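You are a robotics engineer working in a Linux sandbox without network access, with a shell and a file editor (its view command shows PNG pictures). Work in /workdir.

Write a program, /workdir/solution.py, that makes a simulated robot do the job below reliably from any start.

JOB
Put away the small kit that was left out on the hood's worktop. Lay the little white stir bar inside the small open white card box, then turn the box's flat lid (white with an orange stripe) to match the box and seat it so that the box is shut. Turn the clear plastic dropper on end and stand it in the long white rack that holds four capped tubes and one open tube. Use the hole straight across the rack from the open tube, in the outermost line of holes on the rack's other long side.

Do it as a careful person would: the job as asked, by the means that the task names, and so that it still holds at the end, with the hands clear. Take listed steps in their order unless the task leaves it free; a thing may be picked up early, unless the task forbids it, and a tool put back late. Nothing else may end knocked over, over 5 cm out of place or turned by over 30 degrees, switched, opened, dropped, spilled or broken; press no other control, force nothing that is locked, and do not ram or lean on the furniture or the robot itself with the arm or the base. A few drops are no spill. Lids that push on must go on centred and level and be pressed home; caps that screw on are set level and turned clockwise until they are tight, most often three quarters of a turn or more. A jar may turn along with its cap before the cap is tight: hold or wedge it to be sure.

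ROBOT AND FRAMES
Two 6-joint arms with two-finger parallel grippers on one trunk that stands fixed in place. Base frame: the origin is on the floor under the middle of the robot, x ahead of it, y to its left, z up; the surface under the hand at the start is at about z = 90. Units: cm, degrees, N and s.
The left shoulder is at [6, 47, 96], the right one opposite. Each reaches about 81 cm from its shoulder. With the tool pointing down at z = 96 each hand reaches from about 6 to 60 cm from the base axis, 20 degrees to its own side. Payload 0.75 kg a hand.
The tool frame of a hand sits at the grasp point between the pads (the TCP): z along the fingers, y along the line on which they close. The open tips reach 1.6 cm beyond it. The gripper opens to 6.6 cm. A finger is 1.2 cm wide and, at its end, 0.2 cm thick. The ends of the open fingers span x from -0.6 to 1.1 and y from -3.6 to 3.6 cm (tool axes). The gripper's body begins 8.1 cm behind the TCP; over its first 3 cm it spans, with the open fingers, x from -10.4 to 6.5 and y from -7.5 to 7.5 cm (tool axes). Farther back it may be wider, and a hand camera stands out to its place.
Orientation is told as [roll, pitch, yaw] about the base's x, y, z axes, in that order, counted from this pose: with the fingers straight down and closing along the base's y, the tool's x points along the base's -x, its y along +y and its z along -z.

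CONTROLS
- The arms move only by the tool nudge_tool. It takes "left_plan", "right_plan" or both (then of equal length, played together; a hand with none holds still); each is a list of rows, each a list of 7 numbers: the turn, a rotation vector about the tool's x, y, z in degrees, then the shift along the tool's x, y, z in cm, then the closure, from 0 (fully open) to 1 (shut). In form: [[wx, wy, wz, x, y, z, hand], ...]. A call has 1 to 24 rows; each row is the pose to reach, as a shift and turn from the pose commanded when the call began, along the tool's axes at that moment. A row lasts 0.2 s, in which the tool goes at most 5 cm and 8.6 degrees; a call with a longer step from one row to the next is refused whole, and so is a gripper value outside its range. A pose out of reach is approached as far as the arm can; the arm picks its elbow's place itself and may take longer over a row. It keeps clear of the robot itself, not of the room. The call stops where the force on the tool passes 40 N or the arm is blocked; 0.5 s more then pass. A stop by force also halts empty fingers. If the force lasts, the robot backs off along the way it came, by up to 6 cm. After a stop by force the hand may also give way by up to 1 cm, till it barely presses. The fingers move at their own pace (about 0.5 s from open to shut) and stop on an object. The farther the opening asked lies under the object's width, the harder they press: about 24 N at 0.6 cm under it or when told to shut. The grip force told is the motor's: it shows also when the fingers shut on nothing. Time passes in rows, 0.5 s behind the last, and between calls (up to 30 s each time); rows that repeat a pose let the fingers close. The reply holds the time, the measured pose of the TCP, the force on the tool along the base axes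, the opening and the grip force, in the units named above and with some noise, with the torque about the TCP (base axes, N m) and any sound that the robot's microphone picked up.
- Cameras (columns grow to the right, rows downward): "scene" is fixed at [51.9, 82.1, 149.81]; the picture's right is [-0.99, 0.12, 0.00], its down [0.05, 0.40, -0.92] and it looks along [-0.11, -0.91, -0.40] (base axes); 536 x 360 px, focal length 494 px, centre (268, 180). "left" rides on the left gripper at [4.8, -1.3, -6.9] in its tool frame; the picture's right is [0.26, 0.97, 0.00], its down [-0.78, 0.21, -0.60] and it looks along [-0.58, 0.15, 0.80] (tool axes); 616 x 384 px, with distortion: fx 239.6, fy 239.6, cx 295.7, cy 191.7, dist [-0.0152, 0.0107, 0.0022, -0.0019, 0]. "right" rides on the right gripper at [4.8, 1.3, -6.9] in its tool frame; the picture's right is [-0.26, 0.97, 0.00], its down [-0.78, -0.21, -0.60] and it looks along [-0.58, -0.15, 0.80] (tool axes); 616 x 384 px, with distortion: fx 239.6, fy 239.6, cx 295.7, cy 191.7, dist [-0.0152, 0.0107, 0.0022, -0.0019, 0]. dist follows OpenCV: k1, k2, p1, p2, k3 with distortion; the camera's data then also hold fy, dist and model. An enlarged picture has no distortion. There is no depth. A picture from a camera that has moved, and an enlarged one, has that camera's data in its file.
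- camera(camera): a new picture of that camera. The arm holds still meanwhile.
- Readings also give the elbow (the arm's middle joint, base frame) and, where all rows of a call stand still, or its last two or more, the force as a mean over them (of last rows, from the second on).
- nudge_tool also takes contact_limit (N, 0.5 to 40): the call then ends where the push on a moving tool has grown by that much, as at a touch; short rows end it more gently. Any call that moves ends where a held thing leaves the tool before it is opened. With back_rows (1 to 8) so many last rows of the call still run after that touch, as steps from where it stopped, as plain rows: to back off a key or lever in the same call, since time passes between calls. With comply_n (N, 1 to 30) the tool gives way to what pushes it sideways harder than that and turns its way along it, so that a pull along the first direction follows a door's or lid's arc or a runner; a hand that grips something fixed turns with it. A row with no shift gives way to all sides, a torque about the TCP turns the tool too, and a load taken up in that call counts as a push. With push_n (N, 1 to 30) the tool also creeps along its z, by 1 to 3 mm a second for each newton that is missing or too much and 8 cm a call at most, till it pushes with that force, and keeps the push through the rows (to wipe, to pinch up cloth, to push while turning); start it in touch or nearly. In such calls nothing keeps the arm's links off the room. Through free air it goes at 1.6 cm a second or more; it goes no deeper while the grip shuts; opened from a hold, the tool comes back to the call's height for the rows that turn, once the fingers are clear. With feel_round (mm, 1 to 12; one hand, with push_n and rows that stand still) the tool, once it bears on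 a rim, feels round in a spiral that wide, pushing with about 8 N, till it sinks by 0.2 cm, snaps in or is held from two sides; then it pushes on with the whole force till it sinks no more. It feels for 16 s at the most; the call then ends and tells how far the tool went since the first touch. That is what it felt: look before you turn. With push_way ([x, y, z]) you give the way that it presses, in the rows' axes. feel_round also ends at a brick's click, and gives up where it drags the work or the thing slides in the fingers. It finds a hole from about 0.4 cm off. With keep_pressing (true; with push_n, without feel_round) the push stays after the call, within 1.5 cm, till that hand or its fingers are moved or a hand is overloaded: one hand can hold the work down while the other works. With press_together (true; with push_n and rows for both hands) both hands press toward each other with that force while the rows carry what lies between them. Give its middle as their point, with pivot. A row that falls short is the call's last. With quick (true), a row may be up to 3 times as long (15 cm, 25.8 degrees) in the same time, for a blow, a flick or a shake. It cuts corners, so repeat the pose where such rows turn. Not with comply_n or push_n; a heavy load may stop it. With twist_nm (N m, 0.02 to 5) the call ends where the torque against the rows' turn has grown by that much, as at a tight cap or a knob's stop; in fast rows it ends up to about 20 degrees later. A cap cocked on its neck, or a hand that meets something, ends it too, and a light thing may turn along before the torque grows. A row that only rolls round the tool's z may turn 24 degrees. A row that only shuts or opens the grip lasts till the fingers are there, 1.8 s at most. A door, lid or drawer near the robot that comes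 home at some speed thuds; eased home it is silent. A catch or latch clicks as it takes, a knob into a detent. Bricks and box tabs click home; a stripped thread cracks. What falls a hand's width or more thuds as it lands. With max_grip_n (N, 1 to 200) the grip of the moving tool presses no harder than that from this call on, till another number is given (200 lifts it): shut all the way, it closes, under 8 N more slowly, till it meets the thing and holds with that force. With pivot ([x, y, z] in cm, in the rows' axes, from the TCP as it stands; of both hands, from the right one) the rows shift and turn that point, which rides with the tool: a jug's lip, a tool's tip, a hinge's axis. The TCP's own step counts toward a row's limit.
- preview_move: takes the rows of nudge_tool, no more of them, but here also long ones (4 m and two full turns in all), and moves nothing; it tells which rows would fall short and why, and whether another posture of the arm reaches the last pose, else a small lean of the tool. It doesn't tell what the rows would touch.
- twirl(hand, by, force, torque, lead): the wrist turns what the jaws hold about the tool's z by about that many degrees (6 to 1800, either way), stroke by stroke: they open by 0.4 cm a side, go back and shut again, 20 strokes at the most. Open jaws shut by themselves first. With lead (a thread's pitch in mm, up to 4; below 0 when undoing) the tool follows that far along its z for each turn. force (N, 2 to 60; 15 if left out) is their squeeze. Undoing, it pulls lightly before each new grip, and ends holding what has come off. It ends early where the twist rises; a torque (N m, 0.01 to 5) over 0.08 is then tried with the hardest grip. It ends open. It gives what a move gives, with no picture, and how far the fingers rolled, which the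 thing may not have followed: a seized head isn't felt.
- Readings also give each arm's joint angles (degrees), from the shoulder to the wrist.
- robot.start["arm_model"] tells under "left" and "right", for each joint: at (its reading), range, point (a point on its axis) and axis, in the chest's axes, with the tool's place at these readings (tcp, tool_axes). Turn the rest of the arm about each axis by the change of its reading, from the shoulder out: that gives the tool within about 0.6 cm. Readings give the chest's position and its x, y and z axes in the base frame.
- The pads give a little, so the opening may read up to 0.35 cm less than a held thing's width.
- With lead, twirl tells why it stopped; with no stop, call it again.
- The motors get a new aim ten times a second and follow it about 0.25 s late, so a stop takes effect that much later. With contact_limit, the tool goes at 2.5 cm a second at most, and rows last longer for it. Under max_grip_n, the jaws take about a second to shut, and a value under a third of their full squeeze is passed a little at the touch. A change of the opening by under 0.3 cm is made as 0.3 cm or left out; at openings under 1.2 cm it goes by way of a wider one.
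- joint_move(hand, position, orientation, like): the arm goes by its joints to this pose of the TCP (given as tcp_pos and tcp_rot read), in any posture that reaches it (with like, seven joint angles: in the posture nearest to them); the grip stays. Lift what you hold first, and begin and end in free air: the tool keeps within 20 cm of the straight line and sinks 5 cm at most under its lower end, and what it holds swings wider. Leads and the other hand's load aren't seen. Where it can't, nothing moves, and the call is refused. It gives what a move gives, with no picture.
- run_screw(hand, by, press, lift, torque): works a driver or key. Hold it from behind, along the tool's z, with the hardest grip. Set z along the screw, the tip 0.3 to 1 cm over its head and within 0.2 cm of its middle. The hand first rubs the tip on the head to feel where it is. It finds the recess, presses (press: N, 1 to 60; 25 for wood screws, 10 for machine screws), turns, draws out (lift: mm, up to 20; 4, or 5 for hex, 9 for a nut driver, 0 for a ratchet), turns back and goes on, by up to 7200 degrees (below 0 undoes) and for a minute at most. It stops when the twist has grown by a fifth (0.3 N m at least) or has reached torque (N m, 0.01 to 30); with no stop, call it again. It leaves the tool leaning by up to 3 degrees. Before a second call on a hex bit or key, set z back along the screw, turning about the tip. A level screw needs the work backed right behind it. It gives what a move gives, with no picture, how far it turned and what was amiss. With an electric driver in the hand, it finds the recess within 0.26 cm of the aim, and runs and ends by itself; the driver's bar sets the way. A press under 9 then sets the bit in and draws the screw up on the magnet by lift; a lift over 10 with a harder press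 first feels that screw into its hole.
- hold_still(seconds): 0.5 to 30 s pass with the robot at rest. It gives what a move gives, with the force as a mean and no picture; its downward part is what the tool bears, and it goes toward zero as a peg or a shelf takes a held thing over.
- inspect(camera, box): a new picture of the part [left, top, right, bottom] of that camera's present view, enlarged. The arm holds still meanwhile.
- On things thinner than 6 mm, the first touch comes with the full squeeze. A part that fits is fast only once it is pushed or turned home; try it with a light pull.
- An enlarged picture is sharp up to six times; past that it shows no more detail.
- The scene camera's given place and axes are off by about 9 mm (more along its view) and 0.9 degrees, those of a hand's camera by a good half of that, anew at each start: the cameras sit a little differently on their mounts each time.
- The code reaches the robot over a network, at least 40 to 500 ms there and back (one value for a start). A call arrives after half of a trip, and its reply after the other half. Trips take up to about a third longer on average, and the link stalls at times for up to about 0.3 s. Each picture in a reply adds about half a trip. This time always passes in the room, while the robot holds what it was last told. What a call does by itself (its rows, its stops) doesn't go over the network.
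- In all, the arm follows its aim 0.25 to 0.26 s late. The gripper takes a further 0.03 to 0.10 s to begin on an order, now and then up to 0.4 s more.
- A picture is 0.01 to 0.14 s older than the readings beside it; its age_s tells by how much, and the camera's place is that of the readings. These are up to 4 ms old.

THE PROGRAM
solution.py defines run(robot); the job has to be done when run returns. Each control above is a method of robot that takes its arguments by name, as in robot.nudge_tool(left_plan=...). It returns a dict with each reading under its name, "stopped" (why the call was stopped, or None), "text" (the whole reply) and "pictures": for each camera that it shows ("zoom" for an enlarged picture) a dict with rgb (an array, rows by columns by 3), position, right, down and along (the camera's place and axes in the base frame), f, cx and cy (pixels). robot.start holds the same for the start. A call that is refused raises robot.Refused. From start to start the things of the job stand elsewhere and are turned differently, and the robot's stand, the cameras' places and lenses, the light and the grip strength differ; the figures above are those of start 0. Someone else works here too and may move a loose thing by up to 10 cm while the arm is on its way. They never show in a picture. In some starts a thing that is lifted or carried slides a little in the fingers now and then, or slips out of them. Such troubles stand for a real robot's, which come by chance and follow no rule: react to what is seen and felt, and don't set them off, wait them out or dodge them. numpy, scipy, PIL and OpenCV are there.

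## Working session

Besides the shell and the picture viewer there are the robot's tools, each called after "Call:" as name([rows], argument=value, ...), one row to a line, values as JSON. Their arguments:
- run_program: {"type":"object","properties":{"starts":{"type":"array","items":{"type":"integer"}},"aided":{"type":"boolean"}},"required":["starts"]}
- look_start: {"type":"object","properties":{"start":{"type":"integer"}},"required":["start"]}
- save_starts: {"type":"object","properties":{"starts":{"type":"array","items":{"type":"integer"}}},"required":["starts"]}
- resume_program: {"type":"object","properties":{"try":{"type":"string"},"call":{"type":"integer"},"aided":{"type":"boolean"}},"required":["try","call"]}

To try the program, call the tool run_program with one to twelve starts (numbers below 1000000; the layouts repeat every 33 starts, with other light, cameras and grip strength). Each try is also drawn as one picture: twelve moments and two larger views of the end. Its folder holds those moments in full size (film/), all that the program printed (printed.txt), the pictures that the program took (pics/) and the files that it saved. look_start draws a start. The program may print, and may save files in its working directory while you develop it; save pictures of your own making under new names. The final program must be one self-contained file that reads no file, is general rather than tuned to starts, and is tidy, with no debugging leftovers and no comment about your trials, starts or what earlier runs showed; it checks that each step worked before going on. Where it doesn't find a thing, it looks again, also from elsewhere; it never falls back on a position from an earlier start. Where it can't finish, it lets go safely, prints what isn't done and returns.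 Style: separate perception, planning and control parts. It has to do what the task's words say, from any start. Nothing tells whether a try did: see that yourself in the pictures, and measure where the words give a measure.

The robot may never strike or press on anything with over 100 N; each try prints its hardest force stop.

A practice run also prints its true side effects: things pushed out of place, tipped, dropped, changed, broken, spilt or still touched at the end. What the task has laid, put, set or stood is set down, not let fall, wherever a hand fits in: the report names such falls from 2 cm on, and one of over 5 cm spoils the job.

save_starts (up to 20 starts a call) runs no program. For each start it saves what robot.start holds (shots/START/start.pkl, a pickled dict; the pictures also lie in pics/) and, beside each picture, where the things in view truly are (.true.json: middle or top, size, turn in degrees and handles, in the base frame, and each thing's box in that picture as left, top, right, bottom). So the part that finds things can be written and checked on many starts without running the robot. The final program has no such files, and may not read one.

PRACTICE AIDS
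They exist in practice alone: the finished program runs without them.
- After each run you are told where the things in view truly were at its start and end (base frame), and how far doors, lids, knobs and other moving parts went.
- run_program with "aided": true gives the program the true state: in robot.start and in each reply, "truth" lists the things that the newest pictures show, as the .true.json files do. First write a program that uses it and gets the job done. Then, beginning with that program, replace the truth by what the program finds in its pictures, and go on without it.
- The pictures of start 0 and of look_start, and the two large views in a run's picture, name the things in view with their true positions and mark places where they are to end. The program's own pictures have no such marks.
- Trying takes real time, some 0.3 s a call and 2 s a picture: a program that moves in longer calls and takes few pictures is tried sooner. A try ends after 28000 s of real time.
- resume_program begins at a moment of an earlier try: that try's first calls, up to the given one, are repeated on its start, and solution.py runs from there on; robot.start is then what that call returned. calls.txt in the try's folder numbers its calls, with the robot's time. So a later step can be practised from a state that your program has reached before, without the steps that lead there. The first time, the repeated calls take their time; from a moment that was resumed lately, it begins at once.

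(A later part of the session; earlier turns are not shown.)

```bash
cd /workdir && cat src/p6_control.py src/p4_world.py
```

```text
# ----------------------------------------------------------------------------------------------
# Control: making a soft arm with friction go where it is meant to
# ----------------------------------------------------------------------------------------------

def read_pose(reading, side):
    rotation = Rotation.from_euler("xyz", reading[side + "_tcp_rot"], degrees=True).as_matrix()
    return pose(rotation @ DOWN, reading[side + "_tcp_pos"])


class Friction:
    """Learns how far each joint's command must lead it: a middle, plus or minus a dead band."""

    def __init__(self, kinematics):
        self.kinematics = kinematics
        self.state = np.array([0, -0.9, 0.2, 0, -0.2, 0] + [0.15, 1.1, 0.45, 0.3, 0.35, 0.25])
        self.doubt = np.diag(np.array([0.2, 0.5, 0.4, 0.3, 0.3, 0.3]
                                      + [0.1, 0.4, 0.2, 0.15, 0.15, 0.15]) ** 2)

    def lead(self, ways):
        return self.state[:6] + ways * self.state[6:]

    def learn(self, command, before, after, ways):
        moved = after - before
        self.doubt[:6, :6] += np.diag((0.04 + 0.004 * np.minimum(abs(moved), 40)) ** 2)
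        surprise = command - after - self.lead(ways)
        told = (ways != 0) & ((moved * ways > 0.3) | (surprise * ways > 0))
        here = self.kinematics.forward(after)
        slope = difference(self.kinematics.forward(after + 0.01 * np.eye(6)), here).T / 0.01
        jitter = np.linalg.pinv(slope) * [0.07, 0.07, 0.07, 0.1, 0.1, 0.1]
        noise = (jitter @ jitter.T + 0.01 * np.eye(6))[np.ix_(told, told)]
        model = np.c_[np.eye(6), np.diag(ways)][told]
        gain = self.doubt @ model.T @ np.linalg.inv(model @ self.doubt @ model.T + noise)
        self.state = self.state + gain @ np.clip(surprise[told], -1.5, 1.5)
        self.doubt = self.doubt - gain @ model @ self.doubt


class Arm:
    """One arm, moved in true joint angles and true poses as far as the estimate knows them."""

    def __init__(self, robot, estimate):
        self.robot, self.estimate, self.kinematics = robot, estimate, estimate.kinematics
        self.side = self.kinematics.side
        self.friction = Friction(self.kinematics)
        self.reading = robot.start
        self.closure, self.snapped = 0.0, False
        self.command = read_pose(self.reading, self.side)

    @property
    def read(self):
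        told = self.kinematics.joints(self.reading)
        solved = self.kinematics.solve(read_pose(self.reading, self.side), flip=told[4] < 0)
        return solved if (abs(solved - told) < 1.5).all() else told

    @property
    def joints(self):
        return self.estimate.true_joints(self.read)

    @property
    def tool(self):
        return self.kinematics.forward(self.joints)

    @property
    def opening(self):
        return self.reading[self.side + "_width"]

    def call(self, control, **arguments):
        """Use one of the robot's controls; Trouble if it is refused or stops short."""
        try:
            self.reading = getattr(self.robot, control)(**arguments)
        except self.robot.Refused as refusal:
            raise Trouble(f"a move was refused ({refusal})") from refusal
        self.snapped |= "snap" in str(self.reading.get("heard"))
        if self.reading["stopped"] or "out of reach" in self.reading["text"]:
            self.command = self.kinematics.forward(self.read + self.friction.lead(0))
            raise Trouble(f"a move was cut short ({self.reading['stopped'] or 'out of reach'})")

    def synchronise(self):
        """Command the pose that holds the arm where it is, so that the command is known."""
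        self.command = self.kinematics.forward(self.read + self.friction.lead(0))
        angles = Rotation.from_matrix(self.command[:3, :3] @ DOWN).as_euler("xyz", degrees=True)
        self.call("joint_move", hand=self.side, position=self.command[:3, 3].tolist(),
                  orientation=angles.tolist(), like=list(self.reading[self.side + "_joint angles"]))

    def send(self, poses, **options):
        """Play commanded tool poses as rows."""
        for first in range(0, len(poses), 24):
            part = poses[first:first + 24]
            steps = difference(inverse(self.command) @ part, np.eye(4))
            rows = np.c_[steps[:, 3:], steps[:, :3], np.full(len(part), self.closure)].tolist()
            self.call("nudge_tool", **{self.side + "_plan": rows}, **options)
            self.command = part[-1]

    def follow(self, way, pace=2.5, learn=True, corners=True):
        """Go through these postures, about `pace` cm to a row, leading each joint's friction."""
        before = last = self.read
        ways, postures = np.zeros(6), []
        for goal in self.estimate.read_joints(np.asarray(way)):
            step = difference(*self.kinematics.forward([goal, last]))
            length = max(np.linalg.norm(step[:3]), 0.4 * np.linalg.norm(step[3:]),
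                         0.5 * abs(goal - last) @ SWING)
            ways = np.where(abs(goal - last) > 0.08, np.sign(goal - last), 0.0)
            postures += postures[-1:] if corners else []
            postures += list(np.linspace(last, goal, 2 + int(length / pace))[1:]
                             + self.friction.lead(ways))
            last = goal
        poses = [self.command]
        for goal in self.kinematics.forward(postures + postures[-1:]):
            step = difference(goal, poses[-1])
            count = 1 + int(max(np.linalg.norm(step[:3]) / 4.5, np.linalg.norm(step[3:]) / 8))
            poses += list(displaced(poses[-1], np.arange(1, count + 1)[:, None] / count * step))
        self.send(np.array(poses[1:]))
        if learn:
            self.friction.learn(postures[-1], before, self.read, ways)

    def line(self, goal, pace=0.8, learn=True):
        """Go straight to a tool pose."""
        step = difference(goal, self.tool)
        count = 1 + int(np.linalg.norm(step[:3]) / 2.5)
        way = self.kinematics.solve(
            displaced(self.tool, np.arange(1, count + 1)[:, None] / count * step))
        if not np.isfinite(way).all() or abs(way[0] - self.joints).max() > 45:
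            raise Trouble("a straight move is out of reach")
        self.follow(way, pace, learn, corners=False)

    def wipe(self, start, end, depth):
        """Slide from one tool pose to another, pressing down as if to go `depth` deeper."""
        step = difference(end, start)
        way = displaced(start, np.linspace(0, step, 2 + int(np.linalg.norm(step[:3]) / 2)))
        self.follow(self.kinematics.solve(shifted(way, -depth * UP)), 0.5, learn=False, corners=False)

    def miss(self, goal, point=TIPS):
        """How far a point of the tool is from its place in the goal pose, and the turn left."""
        return np.r_[apply(goal, point) - apply(self.tool, point), difference(goal, self.tool)[3:]]

    def settle(self, goal, within=0.08, point=TIPS, tries=5):
        """Go to a pose and correct until the point is there, above all sideways."""
        for _ in range(tries):
            self.line(goal)
            miss = self.miss(goal, point)
            if np.linalg.norm(miss[:3] * [1, 1, 0.3]) < within and np.linalg.norm(miss[3:]) < 1.0:
                return

    def touch(self, goal, way, point=TIPS, lowest=-1.0):
        """Creep along `way` until something bears or the `lowest` height over the goal; the height."""
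        height = np.inf
        for depth in np.arange(-0.25, 1.0, 0.25):
            self.line(shifted(goal, depth * way), pace=0.4, learn=False)
            before, height = height, -self.miss(goal, point)[2]
            if height < lowest or (depth > 0 and before - height < 0.08):
                break
        return height

    def rise(self, height):
        """Go straight up, or as near to that as the arm reaches, and take up a known command there."""
        for way in (UP, unit(UP - self.tool[:3, 2]), -self.tool[:3, 2]):
            if np.isfinite(self.kinematics.solve(shifted(self.tool, 1.3 * height * way))).all():
                self.line(shifted(self.tool, height * way), learn=False)
                break
        self.synchronise()

    def relax(self):
        """Stop pressing, without moving."""
        self.line(self.tool, learn=False)

    def grip(self, opening, force=None):
        """Move the fingers and wait for them."""
        closure = float(np.clip(1 - opening / FULL_OPENING, 0, 1))
        if closure or self.closure:
            self.closure = closure
            self.send(np.repeat(self.command[None], 5, axis=0), **({"max_grip_n": force} if force else {}))


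class Cameras:
    """The pictures of one arm's hand camera and of the scene camera."""

    def __init__(self, robot, estimate):
        self.robot, self.estimate, self.side = robot, estimate, estimate.kinematics.side

    def hand(self):
        picture = Picture(self.robot.camera(camera=self.side)["pictures"][self.side])
        picture.view = View(self.estimate.kinematics.solve(picture.told @ inverse(self.estimate.told_mount)))
        return self.estimate.aim(picture)

    def scene(self):
        picture = Picture(self.robot.camera(camera="scene")["pictures"]["scene"])
        picture.view = self.estimate.scene
        return self.estimate.aim(picture)

    def closer(self, picture, points, pad=14):
        """An enlarged picture of the part that shows these points; None if that gains little.

        It gets its own exposure, so it also helps against glare.
        """
        pixels, size = picture.project(points), np.array([picture.width, picture.height])
        low, high = np.clip([pixels.min(0) - pad, pixels.max(0) + pad], 0, size)
        half = size / 2 * max(1 / 6, *((high - low) / size))
        if half[0] > size[0] * (0.45 if picture.glared(points) else 0.33) or (high <= low).any():
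            return None
        middle = np.clip((low + high) / 2, half, size - half)
        reply = self.robot.inspect(camera="scene" if picture.view.joints is None else self.side,
                                   box=[int(v) for v in np.r_[middle - half, middle + half]])
        enlarged = Picture(reply["pictures"]["zoom"])
        enlarged.view = picture.view
        return self.estimate.aim(enlarged)
# ----------------------------------------------------------------------------------------------
# Perception 3: one estimate of the arm's errors, the cameras' mounts and the things' places
# ----------------------------------------------------------------------------------------------

class View:
    """One standstill of the arm, with its joints as read; none for the fixed scene camera."""

    def __init__(self, joints=None):
        self.joints, self.wobble = joints, np.zeros(6)


class Stay:
    """One stay of a thing in one place."""

    def __init__(self, shape, T):
        self.shape, self.pose, self.first, self.confirmed = shape, T, T, False


class Sighting(NamedTuple):
    view: View
    stay: Stay
    marks: Marks


def by_camera(slope, thing, camera):
    """Turn a derivative by the thing's twist into one by the camera's twist."""
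    lever = np.radians(np.cross(thing[:3, 3] - camera[:3, 3], slope[:, :3]))
    return -np.c_[slope[:, :3], slope[:, 3:] + lever]


class Estimate:
    """Fits the joints' offsets and sag, both cameras' errors and all stays to all sightings."""
    OFFSET, SAG, MOUNT, SCENE = np.s_[0:6], np.s_[6:12], np.s_[12:18], np.s_[18:24]
    SPREAD = np.array([1.2, 1.2, 1.5, 2.5, 2.5, 3.0] + [0.01, 0.04, 0.1, 0.3, 0.5, 0.01]
                      + [0.5] * 6 + [0.7] * 3 + [0.6] * 3)
    WOBBLE = np.array([0.025] * 3 + [0.06] * 3)
    ROAM = np.array([3.0, 3.0, 10.0])

    def __init__(self, kinematics, hand_camera, scene_camera):
        self.kinematics, self.told_mount, self.told_scene = kinematics, hand_camera, scene_camera
        self.errors = np.zeros(len(self.SPREAD))
        self.scene = View()
        self.fingers = Marks.join([])
        self.sightings = []

    def true_joints(self, read, errors=None):
        errors = self.errors if errors is None else errors
        return read + errors[self.OFFSET] + errors[self.SAG] * self.kinematics.gravity(read)

    def read_joints(self, true):
        read = true - self.errors[self.OFFSET]
        return read + true - self.true_joints(read)

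    def mount(self, errors=None):
        return displaced(self.told_mount, (self.errors if errors is None else errors)[self.MOUNT])

    def cameras(self, views, errors=None):
        errors = self.errors if errors is None else errors
        joints = np.array([np.zeros(6) if v.joints is None else v.joints for v in views])
        poses = self.kinematics.forward(self.true_joints(joints, errors)) @ self.mount(errors)
        poses[[v.joints is None for v in views]] = displaced(self.told_scene, errors[self.SCENE])
        return displaced(poses, [v.wobble for v in views])

    def aim(self, picture):
        picture.pose = self.cameras([picture.view])[0]
        return picture

    def solve(self, softness=(30.0, 8.0, 3.0, 2.0, 2.0)):
        views = list(dict.fromkeys([self.scene] + [s.view for s in self.sightings]))
        stays = list(dict.fromkeys(s.stay for s in self.sightings))
        count = len(self.errors)
        spread = np.r_[self.SPREAD, np.tile(self.WOBBLE, len(views)), np.tile(self.ROAM, len(stays))]
        at = {v: count + 6 * i + np.arange(6) for i, v in enumerate(views)}
        at.update({s: count + 6 * len(views) + 3 * i + np.arange(3) for i, s in enumerate(stays)})
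        level = [0, 1, 5]
        for soft in softness:
            cameras, mount = self.cameras(views), self.mount()
            chain = np.stack([difference(self.cameras(views, self.errors + 1e-3 * e), cameras)
                              for e in np.eye(count)], -1) / 1e-3
            misfit, slope = self.fingers.residuals(mount, np.eye(4))
            terms = [(np.arange(count)[self.MOUNT], by_camera(slope, np.eye(4), mount), misfit)]
            for view, stay, marks in self.sightings:
                i = views.index(view)
                misfit, slope = marks.residuals(cameras[i], stay.pose)
                own = by_camera(slope, stay.pose, cameras[i])
                terms.append((np.r_[:count, at[view], at[stay]],
                              np.c_[own @ chain[i], own, slope[:, level]], misfit))
            state = np.concatenate([self.errors] + [v.wobble for v in views]
                                   + [difference(s.pose, s.first)[level] for s in stays])
            normal, gradient = np.diag(spread ** -2), state / spread ** 2
            for index, slope, misfit in terms:
                weighted = slope.T / (1 + (misfit / soft) ** 2)
                normal[np.ix_(index, index)] += weighted @ slope
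                gradient[index] += weighted @ misfit
            step = -np.linalg.solve(normal, gradient)
            self.errors = self.errors + step[:count]
            for view in views:
                view.wobble = view.wobble + step[at[view]]
            for stay in stays:
                stay.pose = displaced(stay.pose, step[at[stay]] @ np.eye(6)[level])


class World:
    """Where the things are, as far as the pictures have shown."""
    LEVEL = np.array([1.0, 1.0, 0.0, 0.0, 0.0, 6.0])

    def __init__(self, estimate, hood):
        self.estimate, self.hood = estimate, hood
        self.stays = {}
        self.missing = [LID, BOX, RACK, DROPPER, BAR]
        self.last_seen, self.refuted, self.extras, self.handled = {}, [], [], set()

    def pose(self, shape):
        if shape not in self.stays:
            raise Trouble(f"the {shape.name} is not where it was")
        return self.stays[shape].pose

    def put(self, shape, T):
        self.remove(shape)
        self.stays[shape] = Stay(shape, T)

    def remove(self, shape):
        self.stays.pop(shape, None)
        self.missing = [other for other in self.missing if other is not shape]

    def lose(self, shape, near):
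        self.remove(shape)
        self.missing.append(shape)
        self.last_seen[shape] = levelled(near)

    def still(self, shape, T):
        """Whether the thing is known to be about in pose T."""
        return shape in self.stays and np.linalg.norm(
            apply(self.pose(shape), shape.corners()) - apply(T, shape.corners()), axis=1).max() < 1.2

    def aboard(self, shape):
        """Whether the thing lies on top of the box."""
        return shape in self.stays and self.pose(shape)[2, 3] > TABLE + BOX.size[2] - 0.01

    def askew(self, shape):
        """Whether the thing leans on something."""
        return shape in self.stays and tilt(self.pose(shape)) > 0.01

    def lid_astray(self):
        """Whether the lid may lie anywhere and anyhow, and so may be hiding other things."""
        return LID in self.handled and LID in self.missing

    def things(self, *but):
        return [solid for shape, stay in self.stays.items() if shape not in but
                for solid in shape.solids(stay.pose)]

    def solids(self, *but):
        """All that the arm has to keep clear of, save the given things."""
        solids = self.hood.solids() + self.things(*but) + self.extras
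        if RACK in self.missing:
            solids.append(self.hood.blanket(26.0, 11.0))
        elif BOX in self.missing:
            solids.append(self.hood.blanket(15.0, 3.0))
        return solids

    def unhidden(self, picture, shape):
        """The picture without the parts that show other things."""
        others = self.hood.fixtures()
        for other, stay in self.stays.items():
            under = stay.pose[2, 3] < self.stays.get(shape, stay).pose[2, 3] - 1
            if other is not shape and not under:
                others += other.solids(stay.pose)
        return self.estimate.aim(picture).without([solid.cloud() for solid in others])

    def slack(self, view):
        """How far from its expected place a thing may appear, for want of calibration."""
        views = {s.view for s in self.estimate.sightings}
        if view.joints is None:
            return 1.2 if view in views else 5.0
        return np.interp(len(views), [1, 2, 5], [5.0, 3.5, 1.2])

    def follow(self, picture, shapes=None, trusted=True):
        """Look for known things where they were, and return those that are seen.

        A trusted picture with a good view of a thing's place also tells that it has moved or gone.
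        """
        fresh, movable, slack = [], [], self.slack(picture.view)
        trusted = trusted and not self.lid_astray()
        for shape in [s for s in shapes or self.stays if s in self.stays]:
            if self.askew(shape) or (shape is BOX and self.aboard(LID)):
                continue
            stay, clear = self.stays[shape], self.unhidden(picture, shape)
            shown = share_shown(clear, shape, stay.pose)
            if shown < 0.3:
                continue
            match = spot_near(clear, shape, stay.pose, slack)
            telling = trusted and unit(clear.eye - apply(stay.pose, shape.size[2] * UP))[2] > shape.steep
            if match.score > shape.sure and match.seen > (0.3 if slack < 2 else 0.6):
                freedom = [0.4, 0.4, 0.1 * slack, 0.6 * slack, 0.6 * slack, 3]
                (marks,), T = trace([clear], shape, match.pose, freedom, (0.35, 0.2, 0.15))
                fresh += [Sighting(picture.view, stay, marks)] if len(marks.sigma) >= 4 else []
                if telling and match.seen > 0.65:
                    movable.append(stay)
                    stay.confirmed = True
            elif (telling and shown > 0.65 and match.score * match.seen < 0.8 * shape.sure * shown
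                  and not clear.glared(apply(stay.pose, shape.surroundings()))):
                self.lose(shape, stay.pose)
                self.refuted += [] if stay.confirmed else [(shape, stay.pose[:2, 3])]
        return [s.stay.shape for s in self.absorb(picture, fresh, movable)] if fresh else []

    def absorb(self, picture, fresh, movable):
        """Add sightings to the estimate. One that stands apart starts a new stay, or is left out."""
        old, kept = self.estimate.sightings, []
        self.estimate.sightings = old + fresh
        self.estimate.solve()
        self.estimate.aim(picture)
        for view, stay, marks in fresh:
            own, corners = fit_pose([(marks, picture.pose)], stay.pose, self.LEVEL), stay.shape.corners()
            apart = np.linalg.norm(apply(own, corners) - apply(stay.pose, corners), axis=1).max()
            if apart < 0.15 + 3.0 / picture.scale(own[:3, 3]):
                kept.append(Sighting(view, stay, marks))
            elif stay in movable:
                self.put(stay.shape, own)
                kept.append(Sighting(view, self.stays[stay.shape], marks))
        self.estimate.sightings = old + kept
        self.estimate.solve((3.0, 2.0, 2.0))
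        self.estimate.aim(picture)
        return kept

    def candidate(self, clear, shape):
        """The likeliest place of a missing thing in one picture."""
        area = self.hood.area() + [[-4, -3], [10 if shape is RACK else 4, 8]]
        solids = self.hood.fixtures()[:1] + self.things(shape)
        wrong = [place for other, place in self.refuted if other is shape]

        def handicap(xy):
            points = np.dstack([xy, np.full(xy.shape[:2], TABLE + 0.1)])
            taken = np.min([solid.distance(points) + solid.margin for solid in solids], axis=0) < 0.3
            return taken + sum(0.25 * (np.linalg.norm(xy - place, axis=2) < 2.5) for place in wrong)

        return spot(clear, shape, area, np.arange(0, shape.period, shape.yaw_step),
                    handicap=handicap, step=0.18).pose

    def search_fallen_lid(self, pictures):
        """Take up the lid if it shows: flat on the worktop, flat on the box, or leaning."""
        pictures, seeds = [self.estimate.aim(picture) for picture in pictures], []
        area, yaws = self.hood.area() + [[-9, -4], [10, 10]], np.arange(0, 360, 10)
        for picture in pictures:
            for lift in (0.0, 1.4, BOX.size[2]):
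                match = spot(picture, LID, area, yaws, lift, step=0.25)
                if match.score * match.seen > 0.25:
                    seeds += [match.pose, match.pose @ pose(turn(2, 180), 2 * LID.STRIPE_AT * Y)]
        best, merit = None, LID.sure
        for seed in seeds:
            showing = [picture for picture in pictures if share_shown(picture, LID, seed) > 0.6]
            if showing:
                T = tumbled(showing, LID, seed)
                score = np.mean([scores(picture, LID, T[None]) for picture in showing])
                best, merit = (T, score) if score > merit else (best, merit)
        if best is not None:
            print("fallen", merit, best[:3, 3], tilt(best))
            lifts = [lift for lift in (0.0, BOX.size[2])
                     if abs(apply(best, LID.corners()[::2])[:, 2] - TABLE - lift).max() < 0.5]
            self.put(LID, levelled(best, lifts[0]) if lifts else best)

    def search(self, pictures, shapes=None):
        """Take up those missing things on which the pictures agree."""
        for shape in [s for s in shapes or self.missing if s in self.missing]:
            if shape is LID and self.lid_astray():
                self.search_fallen_lid(pictures)
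                continue
            clears, best = [self.unhidden(picture, shape) for picture in pictures], (0.05, None)
            for T in [self.candidate(clear, shape) for clear in clears]:
                matches = [spot_near(c, shape, T, self.slack(c.view), 6.0) for c in clears]
                votes = [m.seen ** 2 * (m.score - shape.sure) for m in matches]
                if sum(votes) > best[0] and max(m.seen for m in matches) > 0.6:
                    best = (sum(votes), matches[np.argmax(votes)].pose, np.argsort(votes)[::-1])
            if best[1] is not None:
                self.put(shape, best[1])
                for i in best[2]:
                    self.follow(pictures[i], [shape], trusted=False)

    def hole(self, height=RACK.FLOOR):
        """The middle of the hole straight across the rack from the open tube."""
        return apply(self.pose(RACK), RACK.hole(RACK.OPEN_TUBE, 0, height))
```

```bash
cd /workdir && cat src/p3_shapes.py
```

```text
# ----------------------------------------------------------------------------------------------
# Perception 2: what the things look like, and how they are found and measured in one picture
# ----------------------------------------------------------------------------------------------

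def flat(x, y, yaw, lift=0.0):
    """The pose of a thing that lies level, its underside `lift` above the worktop."""
    return pose(turn(2, yaw), np.stack(np.broadcast_arrays(x, y, TABLE + lift), -1))


def levelled(T, lift=0.0):
    return flat(*T[:2, 3], heading(T[:, 0]), lift)


def row(start, end, count=4):
    return np.linspace(start, end, count)


def ring(radius, first=0.0, last=330.0, count=12):
    return radius * turn(2, np.linspace(first, last, count))[:, :2, 0]


def sides(length, width):
    """The four sides of a rectangle: middle, half the side as a vector, outward direction."""
    return [(out * np.dot(abs(out), [length, width, 0]) / 2,
             np.cross(UP, out) * np.dot(abs(out), [width, length, 0]) / 2, out)
            for out in (X, Y, -X, -Y)]


def ridge(values, shown):
    """For each four values across a band, by how much both inner ones outdo their outer neighbours."""
    values, shown = values.reshape(len(values), -1, 4), shown.reshape(len(shown), -1, 4)
    return np.where(shown.all(2), (values[..., 1:3] - values[..., [0, 3]]).min(2), 0.0)


class Solid(NamedTuple):
    """An upright block, its sides rounded out by a radius that runs from its foot to its top."""
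    foot: np.ndarray
    size: tuple
    radius: tuple = (0.0, 0.0)
    margin: float = 0.0

    def distance(self, points):
        local = (points - self.foot[:3, 3]) @ self.foot[:3, :3]
        beyond = abs(local[..., :2]) - np.array(self.size[:2]) / 2
        side = (np.linalg.norm(np.maximum(beyond, 0), axis=-1) + np.minimum(beyond.max(-1), 0)
                - np.interp(local[..., 2], [0, self.size[2]], self.radius))
        over = local[..., 2] - self.size[2]
        return (np.hypot(np.maximum(side, 0), np.maximum(over, 0))
                + np.minimum(np.maximum(side, over), 0) - self.margin)

    def cloud(self, spacing=3.0):
        steps = [np.linspace(0, 1, 2 + int(s / spacing)) for s in self.size]
        points = (grid(*steps) - [0.5, 0.5, 0]) * self.size
        if max(self.radius):
            radii = np.interp(points[:, 2], [0, self.size[2]], self.radius)[:, None, None]
            points = points[:, None] + radii * np.c_[ring(1.0), np.zeros(12)]
        return apply(self.foot, points.reshape(-1, 3))


def block(T, x, y, z, radius=(0.0, 0.0), margin=0.0):
    """The solid that spans these ranges of frame T."""
    return Solid(T @ pose(None, [np.mean(x), np.mean(y), z[0]]), tuple(np.ptp([x, y, z], axis=1)),
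                 radius, margin)


class Probe(NamedTuple):
    """On a level plane through a thing, `inner` points outdo `outer` ones by about `contrast`."""
    channel: str
    height: float
    inner: np.ndarray
    outer: np.ndarray
    contrast: float
    least: float = 0.0
    weight: float = 1.0

    def vote(self, inner, outer):
        excess, headroom = inner - outer - self.least, np.clip((256 - outer) / 70, 0.3, 1)
        return excess / (abs(excess) + self.contrast * headroom)

    def points(self):
        level = np.r_[self.inner, self.outer]
        return np.c_[level, np.full(len(level), self.height)]


def side_probes(length, width, inset, outset, channel, height, contrast, centre=(0.0, 0.0)):
    """Probes along the sides of a rectangle, two to a long side."""
    probes = []
    for middle, half, out in sides(length, width):
        for part in ([(-0.8, -0.1), (0.1, 0.8)] if out[1] else [(-0.5, 0.5)]):
            line = (middle + row(*part)[:, None] * half)[:, :2] + centre
            probes.append(Probe(channel, height, line - inset * out[:2], line + outset * out[:2],
                                contrast))
    return probes


class Shape:
    """A thing's looks. Its frame lies in the middle of its underside, x along its length.

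    Views that fall on its top with a sine under `steep` may mistake one part of it for another.
    """
    name, size, period, probes = "", (0.0, 0.0, 0.0), 180.0, []
    yaw_step, play, sure, steep, lead = 5.0, 0.0, 0.45, 0.0, np.zeros(3)

    def edges(self, eye):
        return []

    def corners(self):
        length, width, height = self.size
        return grid([-length / 2, length / 2], [-width / 2, width / 2], [0, height])

    def surroundings(self):
        """Points on the worktop round the thing."""
        return np.concatenate([middle + row(-1, 1, 5)[:, None] * half + 0.7 * out
                               for middle, half, out in sides(*self.size[:2])])

    def solids(self, T):
        return [Solid(T, self.size, margin=0.2)]

    def cloud(self):
        return np.concatenate([solid.cloud(1.2) for solid in self.solids(np.eye(4))])


class Lid(Shape):
    name, size, period = "lid", (7.2, 4.2, 0.3), 360.0
    STRIPE, STRIPE_AT = (6.4, 1.0), 1.3
    probes = (side_probes(*STRIPE, 0.45, 0.7, "orange", 0.3, 25, (0, STRIPE_AT))
              + [p for p in side_probes(*size[:2], 0.45, 0.7, "bright", 0.3, 15)
                 if p.inner[:, 1].min() < 1])

    def edges(self, eye):
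        top = self.size[2] * UP
        edges = [Edge(middle - half + top + self.STRIPE_AT * Y,
                      middle + half + top + self.STRIPE_AT * Y, out, "orange", least=12)
                 for middle, half, out in sides(*self.STRIPE)]
        for middle, half, out in sides(*self.size[:2]):
            seen = max(0.0, unit(eye - middle) @ out)
            level = top / 2 if seen else top
            edges.append(Edge(middle - 0.9 * half + level, middle + 0.9 * half + level, out,
                              slack=0.02 + 0.15 * seen))
        return edges


class Box(Shape):
    name, size = "box", (7.0, 4.0, 2.7)
    WALL = 0.3
    probes = (side_probes(6.7, 3.7, 0.0, 0.6, "bright", 2.7, 10)
              + side_probes(6.7, 3.7, 0.0, -0.5, "bright", 2.7, 10))

    def edges(self, eye):
        top, edges = self.size[2] * UP, []
        faces = [(eye - middle) @ out > 0 for middle, _, out in sides(*self.size[:2])]
        for i, (middle, half, out) in enumerate(sides(*self.size[:2])):
            inner = middle - self.WALL * out + top
            edges.append(Edge(inner - 0.7 * half, inner + 0.7 * half, -out, slack=0.04))
            if unit(eye - middle) @ out > 0.25:
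                edges.append(Edge(middle - 0.8 * half, middle + 0.8 * half, out, slack=0.08))
            elif not faces[i]:
                edges.append(Edge(middle - 0.8 * half + top, middle + 0.8 * half + top, out))
            if faces[i] != faces[(i + 1) % 4]:
                corner = middle + half
                away = unit(np.cross(UP, corner - eye))
                edges.append(Edge(corner + 0.25 * top, corner + 0.9 * top,
                                  away * np.sign(away @ (out + unit(half))), slack=0.06))
        return edges

    def holds_bar(self, picture, T):
        """Whether a bright band like the stir bar shows on the floor of the box in pose T."""
        inside = picture.through(apply(T, grid([-3.1, 3.1], [-1.6, 1.6], [self.size[2]])))
        x, y, yaw = grid(row(-1.3, 1.3, 9), row(-1.2, 1.2, 21), np.arange(-60, 61, 7.5)).T
        poses = T @ pose(turn(2, yaw), np.c_[x, y, 0 * x + self.WALL]) @ BAR.axis
        points = apply(poses, grid(row(-1.2, 1.2, 5), [-0.75, -0.25, 0.25, 0.75], [0]))
        shade = np.log(picture.sample(picture.channel("bright"), picture.project(points)) + 20)
        return np.median(ridge(shade, inside.shows(points)), axis=1).max() > 0.15


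class Rod(Shape):
    """A round thing about the x of its `axis` frame, with straight stretches and round ends."""
    axis, channel, stretches, ends = np.eye(4), "bright", [], []

    def edges(self, eye):
        eye, edges = apply(inverse(self.axis), eye), []
        across = unit(np.cross(X, eye))
        for start, end, radius in self.stretches:
            edges += [Edge(start * X + radius * out, end * X + radius * out, out, self.channel, 0.04)
                      for out in (across, -across)]
        for place, radius in self.ends:
            out = unit(np.cross(across, place * X - eye))
            out *= np.sign(out[0] * place)
            tip = place * X + radius * out
            half = max(0.1, 0.35 * radius) * across
            edges.append(Edge(tip - half, tip + half, out, self.channel, 0.08, reach=2.0))
        return [edge.moved(self.axis) for edge in edges]


class Bar(Rod):
    name, size, axis = "stir bar", (3.8, 1.0, 1.0), pose(None, 0.5 * UP)
    stretches, ends = [(-1.3, 1.3, 0.5)], [(-1.4, 0.5), (1.4, 0.5)]
    probes = [Probe("bright", 0.5, row((s * 1.0, 0), (s * 1.5, 0), 2),
                    row((s * 2.6, -0.3), (s * 2.6, 0.3), 3), 35, weight=2) for s in (-1, 1)] + [
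        Probe("bright", 0.5, row((x - 0.4, 0), (x + 0.4, 0), 3),
              row((x - 0.4, y), (x + 0.4, y), 3), 35) for x in (-1.1, 0, 1.1) for y in (-1.05, 1.05)]


class Dropper(Rod):
    """Its tip lies toward +x."""
    name, size, period, channel = "dropper", (15.5, 1.3, 1.3), 360.0, "pale"
    axis, yaw_step, play = pose(turn(1, 1.7), 0.53 * UP), 2.5, 3.5
    stretches = [(-6.6, -4.2, 0.64), (-2.6, 0.0, 0.35), (0.0, 1.8, 0.32), (1.8, 3.6, 0.28),
                 (3.6, 5.4, 0.23), (5.4, 7.2, 0.18)]
    ends, TIP = [(-7.1, 0.6), (7.55, 0.15)], 7.7
    lead = apply(axis, TIP * X)
    probes = [Probe("pale", 0.55, row((start, s * inner), (end, s * inner), 6),
                    row((start, s * outer), (end, s * outer), 6), 10)
              for start, end, inner, outer in [(-7.0, -5.6, 0.4, 1.2), (-5.4, -4.0, 0.4, 1.2),
                                               (-2.8, -0.2, 0.1, 0.8), (0.0, 2.6, 0.1, 0.8),
                                               (2.8, 4.8, 0.0, 0.65), (5.0, 7.0, 0.0, 0.55)]
              for s in (-1, 1)]
    probes += [Probe("pale", 0.55, row((-7.1, -0.3), (-7.1, 0.3)), row((-8.4, -0.3), (-8.4, 0.3)), 10),
               Probe("pale", 0.55, row((6.4, 0), (7.2, 0)), row((8.1, 0), (8.9, 0)), 6),
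               Probe("pale", 0.55, grid([-4.6, -4.2], [-0.5, 0.5]), grid([-2.6, -2.2], [-0.6, 0.6]), 6)]

    def solids(self, T):
        return [block(T, (-7.75, -3.2), (-0.65, 0.65), (0, 1.4), margin=0.2),
                block(T, (-3.2, 7.75), (-0.4, 0.4), (0, 1.0), margin=0.2)]

    def stands(self, picture, foot):
        """Whether the pale bulb shows over this point on a hole's floor, however the dropper leans."""
        options = grid([-0.4, 0, 0.4], [-0.4, 0, 0.4], row(-0.14, 0.14, 15), row(-0.14, 0.14, 15))
        options = options[(abs(options[:, :2] + 4.7 * options[:, 2:]) < 0.75).all(1)]
        tips = foot + np.pad(options[:, None, :2], [(0, 0), (0, 0), (0, 1)])
        axes = unit(np.c_[options[:, 2:], np.ones(len(options))])[:, None]
        bulbs = tips + axes * row(11.8, 14.6, 6)[:, None]
        across = unit(np.cross(axes, picture.eye - bulbs))
        points = bulbs[:, :, None] + np.array([[-0.9], [-0.4], [0.4], [0.9]]) * across[:, :, None]
        excess = ridge(picture.sample(picture.channel("pale"), picture.project(points)), picture.shows(points))
        return np.mean(excess / (abs(excess) + 10), axis=1).max() > 0.22


class Rack(Shape):
    """Four lines of twelve holes. The five tubes stand side by side in the line toward +y."""
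    name, size, period, yaw_step, sure, steep = "rack", (23.6, 8.3, 5.2), 360.0, 4.0, 0.55, 0.5
    PITCH, FLOOR = 1.9, 0.5
    OPEN_TUBE, CAPS = 6, {7: "red", 8: "blue", 9: "blue", 10: "red"}

    def __init__(self):
        self.probes, self.wires = [], []
        for column, colour in self.CAPS.items():
            cap = self.hole(column, 3)[:2]
            for first in (0, 180):
                inner = cap + ring(0.55, first, first + 135, 4)
                if colour == "red":
                    probe = Probe(colour, 9.9, inner, cap + ring(1.6, first + 20, first + 160, 4), 10, 30, 4)
                else:
                    probe = Probe(colour, 9.9, inner, np.array([self.hole(c, 3)[:2] for c in (7, 10)]), 60)
                self.probes.append(probe)
        top = self.size[2] - 0.05
        for column in np.arange(2.5, 10):
            self.wires.append(Edge(self.hole(column, -0.4, top), self.hole(column, 2.4, top), X,
                                   slack=0.05, ridge=0.3))
        for line, first in grid([-0.5, 0.5, 1.5, 2.5], [2.5, 6.0]):
            self.wires.append(Edge(self.hole(first, line, top), self.hole(first + 3.5, line, top), Y,
                                   slack=0.07, ridge=0.3))
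        for wire in self.wires[::2] + self.wires[9::2]:
            line, beside = row(wire.start, wire.end, 5)[:, :2], 0.45 * wire.outward[:2]
            self.probes.append(Probe("bright", top, line, np.r_[line - beside, line + beside], 20))

    def hole(self, column, line, height=0.0):
        return np.array([(column - 5.5) * self.PITCH, (line - 1.5) * self.PITCH, height])

    def edges(self, eye):
        return self.wires

    def corners(self):
        return np.r_[grid([-6, 10], [-4.2, 4.2], [5.2]), grid([0, 10], [3.8], [10.6])]

    def solids(self, T):
        return [Solid(T, self.size, margin=0.3), block(T, (-2, 10), (1.9, 3.8), (0, 10.6), margin=0.8)]


class Hood:
    """The hood's fixtures, placed by the flask of cyan liquid that stands on the hotplate."""
    WORK = np.array([[-15.0, 7.0], [15.0, 46.0]])
    LIQUID = np.concatenate([np.c_[ring(radius, 0, 350, 36), np.full(36, height)]
                             for radius, height in [(6.3, 10.3), (4.3, 18.7)]])

    def __init__(self, T, doubt):
        self.pose, self.doubt = T, doubt

    @classmethod
    def likeness(cls, picture, T):
        """The area (cm2) of the flask's outline that is cyan, less the area that is not."""
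        pixels = picture.project(apply(T, cls.LIQUID))
        pixels = pixels[pixels[:, 0] > NOWHERE]
        if len(pixels) < 3:
            return 0.0
        inside = np.zeros_like(picture.free, np.uint8)
        cv2.fillConvexPoly(inside, cv2.convexHull(np.rint(16 * pixels).astype(np.int32)), 1, shift=4)
        inside = (inside > 0) & (picture.free > 0)
        votes = np.clip((picture.channel("cyan")[inside] - 15) / 12, -0.7, 1)
        return votes.sum() / picture.scale(T[:3, 3] + 14 * UP) ** 2

    @classmethod
    def find(cls, pictures, doubt, near=None):
        """The hood as these pictures show it, or None."""
        def support(T):
            return sum(cls.likeness(picture, T) for picture in pictures)

        starts = [] if near is None else [near]
        for picture in pictures if near is None else []:
            for blob in blobs(picture, "cyan", 30, 200):
                x, y, _ = picture.at_height(blob.mean(0), TABLE + 14)
                starts += [flat(x, y, 0.0)] if 25 < x < 65 and abs(y) < 80 else []
        fits = []
        for T in starts:
            for step in (3, 3, 1.5, 1.5, 0.7, 0.7, 0.3, 0.3):
                T = max(shifted(T, step * grid([0, -1, 1], [0, -1, 1], [0])), key=support)
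            fits.append(T)
        best = max(fits, key=support, default=None)
        return cls(best, doubt) if fits and support(best) > 30 else None

    def area(self):
        return self.pose[:2, 3] + self.WORK

    def patches(self, with_rack):
        """Parts of the worktop, each as points, that one picture apiece can cover."""
        parts = [((-14, -1), (10, 25)), ((-14, -1), (25, 40)), ((-2, 11), (25, 40)), ((-2, 11), (10, 25))]
        patches = [grid(np.linspace(*x, 3), np.linspace(*y, 3), [0]) for x, y in parts]
        patches += [grid([14, 22], [11, 18, 25], [5, 10])] if with_rack else []
        return [apply(self.pose, patch) for patch in patches]

    def blanket(self, far, height):
        """A layer over the work area that stands for things not yet found."""
        return block(self.pose, (self.WORK[0, 0], far), self.WORK[:, 1], (0, height))

    def fixtures(self):
        """Hotplate, flask, thermometer and stand, then the hood's post and its sill."""
        T, axis = self.pose, (0, 0)
        return [block(T, (-15.1, 8.7), (-7.9, 7.5), (0, 7.8), margin=0.8),
                block(T, axis, axis, (0, 10), (7.6, 7.6), 0.8),
                block(T, axis, axis, (10, 13), (6.6, 6.6), 1.2),
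                block(T, axis, axis, (13, 25), (6.6, 2.2), 1.5),
                block(T, axis, axis, (25, 42), (2.2, 2.2), 1.5),
                block(T, (0, 9), (-1.5, 1.5), (33, 42), margin=1.5),
                block(T, (7.5, 7.5), axis, (0, 50), (0.8, 0.8), 1.5),
                block(T, (-19.4, -16.0), (40.5, 43.4), (0, 90), margin=1.5),
                block(T, (-23, -16), (-20, 60), (0, 0.6))]

    def solids(self):
        """The fixtures, and the other apparatus behind the rack and to both sides of the work."""
        T = self.pose
        others = [block(T, (24, 50), (-60, 100), (0, 80), margin=1.0),
                  block(T, (-16, 30), (-42, -19), (0, 36)),
                  block(T, (10, 30), (48, 100), (0, 16), margin=1.0)]
        return [s._replace(margin=s.margin + self.doubt) for s in self.fixtures() + others]


LID, BOX, BAR, DROPPER, RACK = Lid(), Box(), Bar(), Dropper(), Rack()


def share_shown(picture, shape, T):
    """The share of the shape's probes that the picture shows."""
    return np.average([picture.shows(apply(T, probe.points())).all() for probe in shape.probes],
                      weights=[probe.weight for probe in shape.probes])


class Match(NamedTuple):
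    """A place for a shape, the share of its probes that are in view there, and their mean vote."""
    pose: np.ndarray
    seen: float
    score: float


def spot(picture, shape, area, yaws, lift=0.0, handicap=None, benefit=0.1, step=0.15):
    """The best Match within `area` (two corners); a hidden probe's vote is `benefit`."""
    reach = int(np.ceil(max(np.linalg.norm(p.outer, axis=1).max() for p in shape.probes) / step)) + 1
    xs, ys = (low + step * np.arange(-reach, (high - low) / step + reach + 1)
              for low, high in np.transpose(area))
    floor = np.stack(np.meshgrid(xs, ys, indexing="ij"), -1)
    inside = np.s_[reach:-reach, reach:-reach]
    planes = {}
    for channel, height in {(p.channel, p.height) for p in shape.probes}:
        pixels = picture.project(np.dstack([floor, np.full(floor.shape[:2], TABLE + lift + height)]))
        values = cv2.GaussianBlur(picture.sample(picture.channel(channel), pixels), (0, 0), 0.6)
        planes[channel, height] = np.where(picture.sample(picture.free, pixels, 0) > 0.99, values,
                                           np.float32(np.nan))
    rows, columns = floor[inside].shape[:2]
    handicap = 0.0 if handicap is None else handicap(floor[inside])

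    def mean(plane, points):
        return sum(plane[i:i + rows, j:j + columns]
                   for i, j in reach + np.rint(points / step).astype(int)) / len(points)

    best, match, count = -np.inf, None, sum(probe.weight for probe in shape.probes)
    for yaw in yaws:
        back, total, seen = turn(2, yaw)[:2, :2].T, 0.0, 0.0
        for probe in shape.probes:
            plane = planes[probe.channel, probe.height]
            vote = probe.weight * probe.vote(mean(plane, probe.inner @ back), mean(plane, probe.outer @ back))
            shown = np.isfinite(vote)
            total, seen = total + np.where(shown, vote, 0), seen + np.float32(probe.weight) * shown
        merit = (total + benefit * (count - seen)) / count - handicap
        i = np.unravel_index(merit.argmax(), merit.shape)
        if merit[i] > best:
            best = merit[i]
            match = Match(flat(*floor[inside][i], yaw, lift), seen[i] / count, total[i] / max(seen[i], 1))
    return match


def spot_near(picture, shape, T, slack, sweep=10.0):
    """The best Match within `slack` cm and `sweep` degrees of pose T."""
    centre, slack = T[:2, 3], max(slack, shape.play)
    yaws = heading(T[:, 0]) + np.linspace(-sweep, sweep, 1 + 2 * round(2 * sweep / shape.yaw_step))
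    return spot(picture, shape, [centre - slack, centre + slack], yaws, T[2, 3] - TABLE,
                lambda xy: 0.04 * ((xy - centre) ** 2).sum(-1) / slack ** 2, benefit=0.6)


def measure(picture, shape, T, reach):
    """Marks, in the shape's frame, of those edges that show within `reach` cm of pose T."""
    pixels = max(1.5, reach * float(picture.scale(T[:3, 3])))
    found = [measure_edge(picture, edge.moved(T), pixels * edge.reach)
             for edge in shape.edges(apply(inverse(T), picture.eye))]
    return Marks.join([f[0] for f in found if f]).moved(inverse(T))


def trace(pictures, shape, T, freedom, reaches, axes=np.eye(3)):
    """Measure the shape's edges near pose T, refitting T after each pass: (last marks, pose)."""
    marks, first = None, T
    for reach in reaches:
        marks = [measure(picture, shape, T, reach) for picture in pictures]
        T = fit_pose(list(zip(marks, (picture.pose for picture in pictures))), first, freedom, axes)
    return marks, T


def scores(picture, shape, poses):
    """The mean vote of the shape's probes at each of these poses; a hidden probe's vote is small."""
    votes = []
    for probe in shape.probes:
        pixels = picture.project(apply(poses, probe.points()))
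        inner, outer = np.hsplit(picture.sample(picture.channel(probe.channel), pixels), [len(probe.inner)])
        shown = (picture.sample(picture.free, pixels, outside=0) > 0.99).all(1)
        votes.append(np.where(shown, probe.vote(inner.mean(1), outer.mean(1)), 0.25))
    return np.average(votes, axis=0, weights=[probe.weight for probe in shape.probes])


def tumbled(pictures, shape, T):
    """The pose near T, free in all six ways, in which the pictures best show the shape."""
    rng = np.random.default_rng(0)
    for spread in np.geomspace(1, 0.12, 12):
        twists = spread * rng.normal(0, [0.7, 0.7, 0.7, 14, 14, 7], (500, 6))
        poses = displaced(T, np.r_[np.zeros((1, 6)), twists])
        sunk = np.maximum(TABLE - apply(poses, shape.corners())[..., 2].min(1), 0)
        T = poses[np.argmax(np.mean([scores(p, shape, poses) for p in pictures], axis=0) - 0.2 * sunk)]
    return trace(pictures, shape, T, [1, 1, 1, 12, 12, 8], (0.6, 0.4, 0.25, 0.15))[1]


def centred(held, pinched):
    """A held thing's pose in the tool's frame, once the fingers have drawn this point between them."""
    across = held[:3, np.argmax(abs(held[1, :2]))]
    axis = np.cross(across, Y * np.sign(across[1]))
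    rotation = from_rotvec(np.degrees(axis[2]) * UP) @ held[:3, :3]
    return pose(rotation, apply(held, pinched) * [1, 0, 1] - rotation @ pinched)


def trace_held_lid(picture, held):
    """The lid's pose between the fingers, near `held`; the picture is placed in the tool's frame."""
    x, z, pitch = grid(row(-0.9, 0.9, 7), row(-0.6, 0.6, 5), row(-24, 24, 9)).T
    slid = pose(turn(1, pitch), TIPS + np.c_[x, 0 * x, z]) @ pose(None, -TIPS) @ held
    change = x ** 2 + z ** 2 + (pitch / 15) ** 2
    fits, support = [], []
    for start in [held, *slid[np.argsort(0.05 * change - scores(picture, LID, slid))[:4]]]:
        (marks,), T = trace([picture], LID, start, [0.3, 0.03, 0.2, 0.5, 3.0, 1.0], (0.4, 0.25, 0.15))
        misfit, _ = marks.residuals(picture.pose, T)
        support.append(np.sum(1 / (1 + (misfit / 2) ** 2)) + (start is held))
        fits.append(T)
    print("held", difference(fits[np.argmax(support)], held).round(2), np.array(support))
    return fits[np.argmax(support)]


def trace_held_dropper(picture, held):
    """The same for the dropper, of which the camera can only tell how it sits sideways."""
    along = held[:3, 0]
    axes = np.stack([along, unit(np.cross(np.cross(along, Y), along)), unit(np.cross(along, Y))], 1)
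    T = trace([picture], DROPPER, held, [0.01, 0.1, 0.01, 0.01, 0.01, 2.5], (0.4, 0.25, 0.15), axes)[1]
    print("held", (difference(T, held).reshape(2, 3) @ axes).ravel().round(2), scores(picture, DROPPER, np.array([held, T])))
    return T


def finger_edges(opening):
    """The straight parts of the open fingers' outlines, in the tool's frame."""
    edges = []
    for s in (-1, 1):
        back, front, outer, back_root, outer_root = (
            np.array([x, s * (opening / 2 + y), z]) for x, y, z in
            [(-0.19, 0, 1.6), (0.8, 0, 1.6), (0.8, 0.19, 1.6), (-1.43, 0.34, -2), (1.33, 1.31, -1)])
        edges += [Edge(back, back_root, X, slack=0.005), Edge(back, front, -UP, slack=0.005),
                  Edge(outer, outer_root, -X, slack=0.005)]
    return edges


def trace_fingers(picture, mount, opening, search):
    """Marks of the fingers in the tool's frame; with `search` the mount may be a cm or two off."""
    placed, picture.pose, edges = picture.pose, mount, finger_edges(opening)
    zoom = picture.focal[0] / 240
    if search:
        shifts, support = grid(*[np.arange(-45, 46, 1.5) / 240] * 2), 0.0
        shade = np.log(picture.channel("bright") + 20)
        for edge in edges:
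            _, plane, normal = edge_samples(picture, edge, 12)
            beside, on = (picture.sample(shade, picture.pixel(plane + shifts[:, None] + s * normal))
                          for s in (-0.01, 0.01))
            support = support + np.clip(beside - on, 0, 0.7).sum(1)
        picture.pose = shifted(mount, -9.5 * mount[:3, :2] @ shifts[support.argmax()])
    for reach in (12, 6, 3, 2) if search else (3,):
        found = [measure_edge(picture, edge, reach * zoom, masked=False) for edge in edges]
        marks = Marks.join([f[0] for f in found if f and f[1] > 10])
        tool = fit_pose([(marks, mount)], mount @ inverse(picture.pose), [1, 1, 1, 0.3, 0.3, 0.3])
        picture.pose = inverse(tool) @ mount
    picture.pose = placed
    return marks
```

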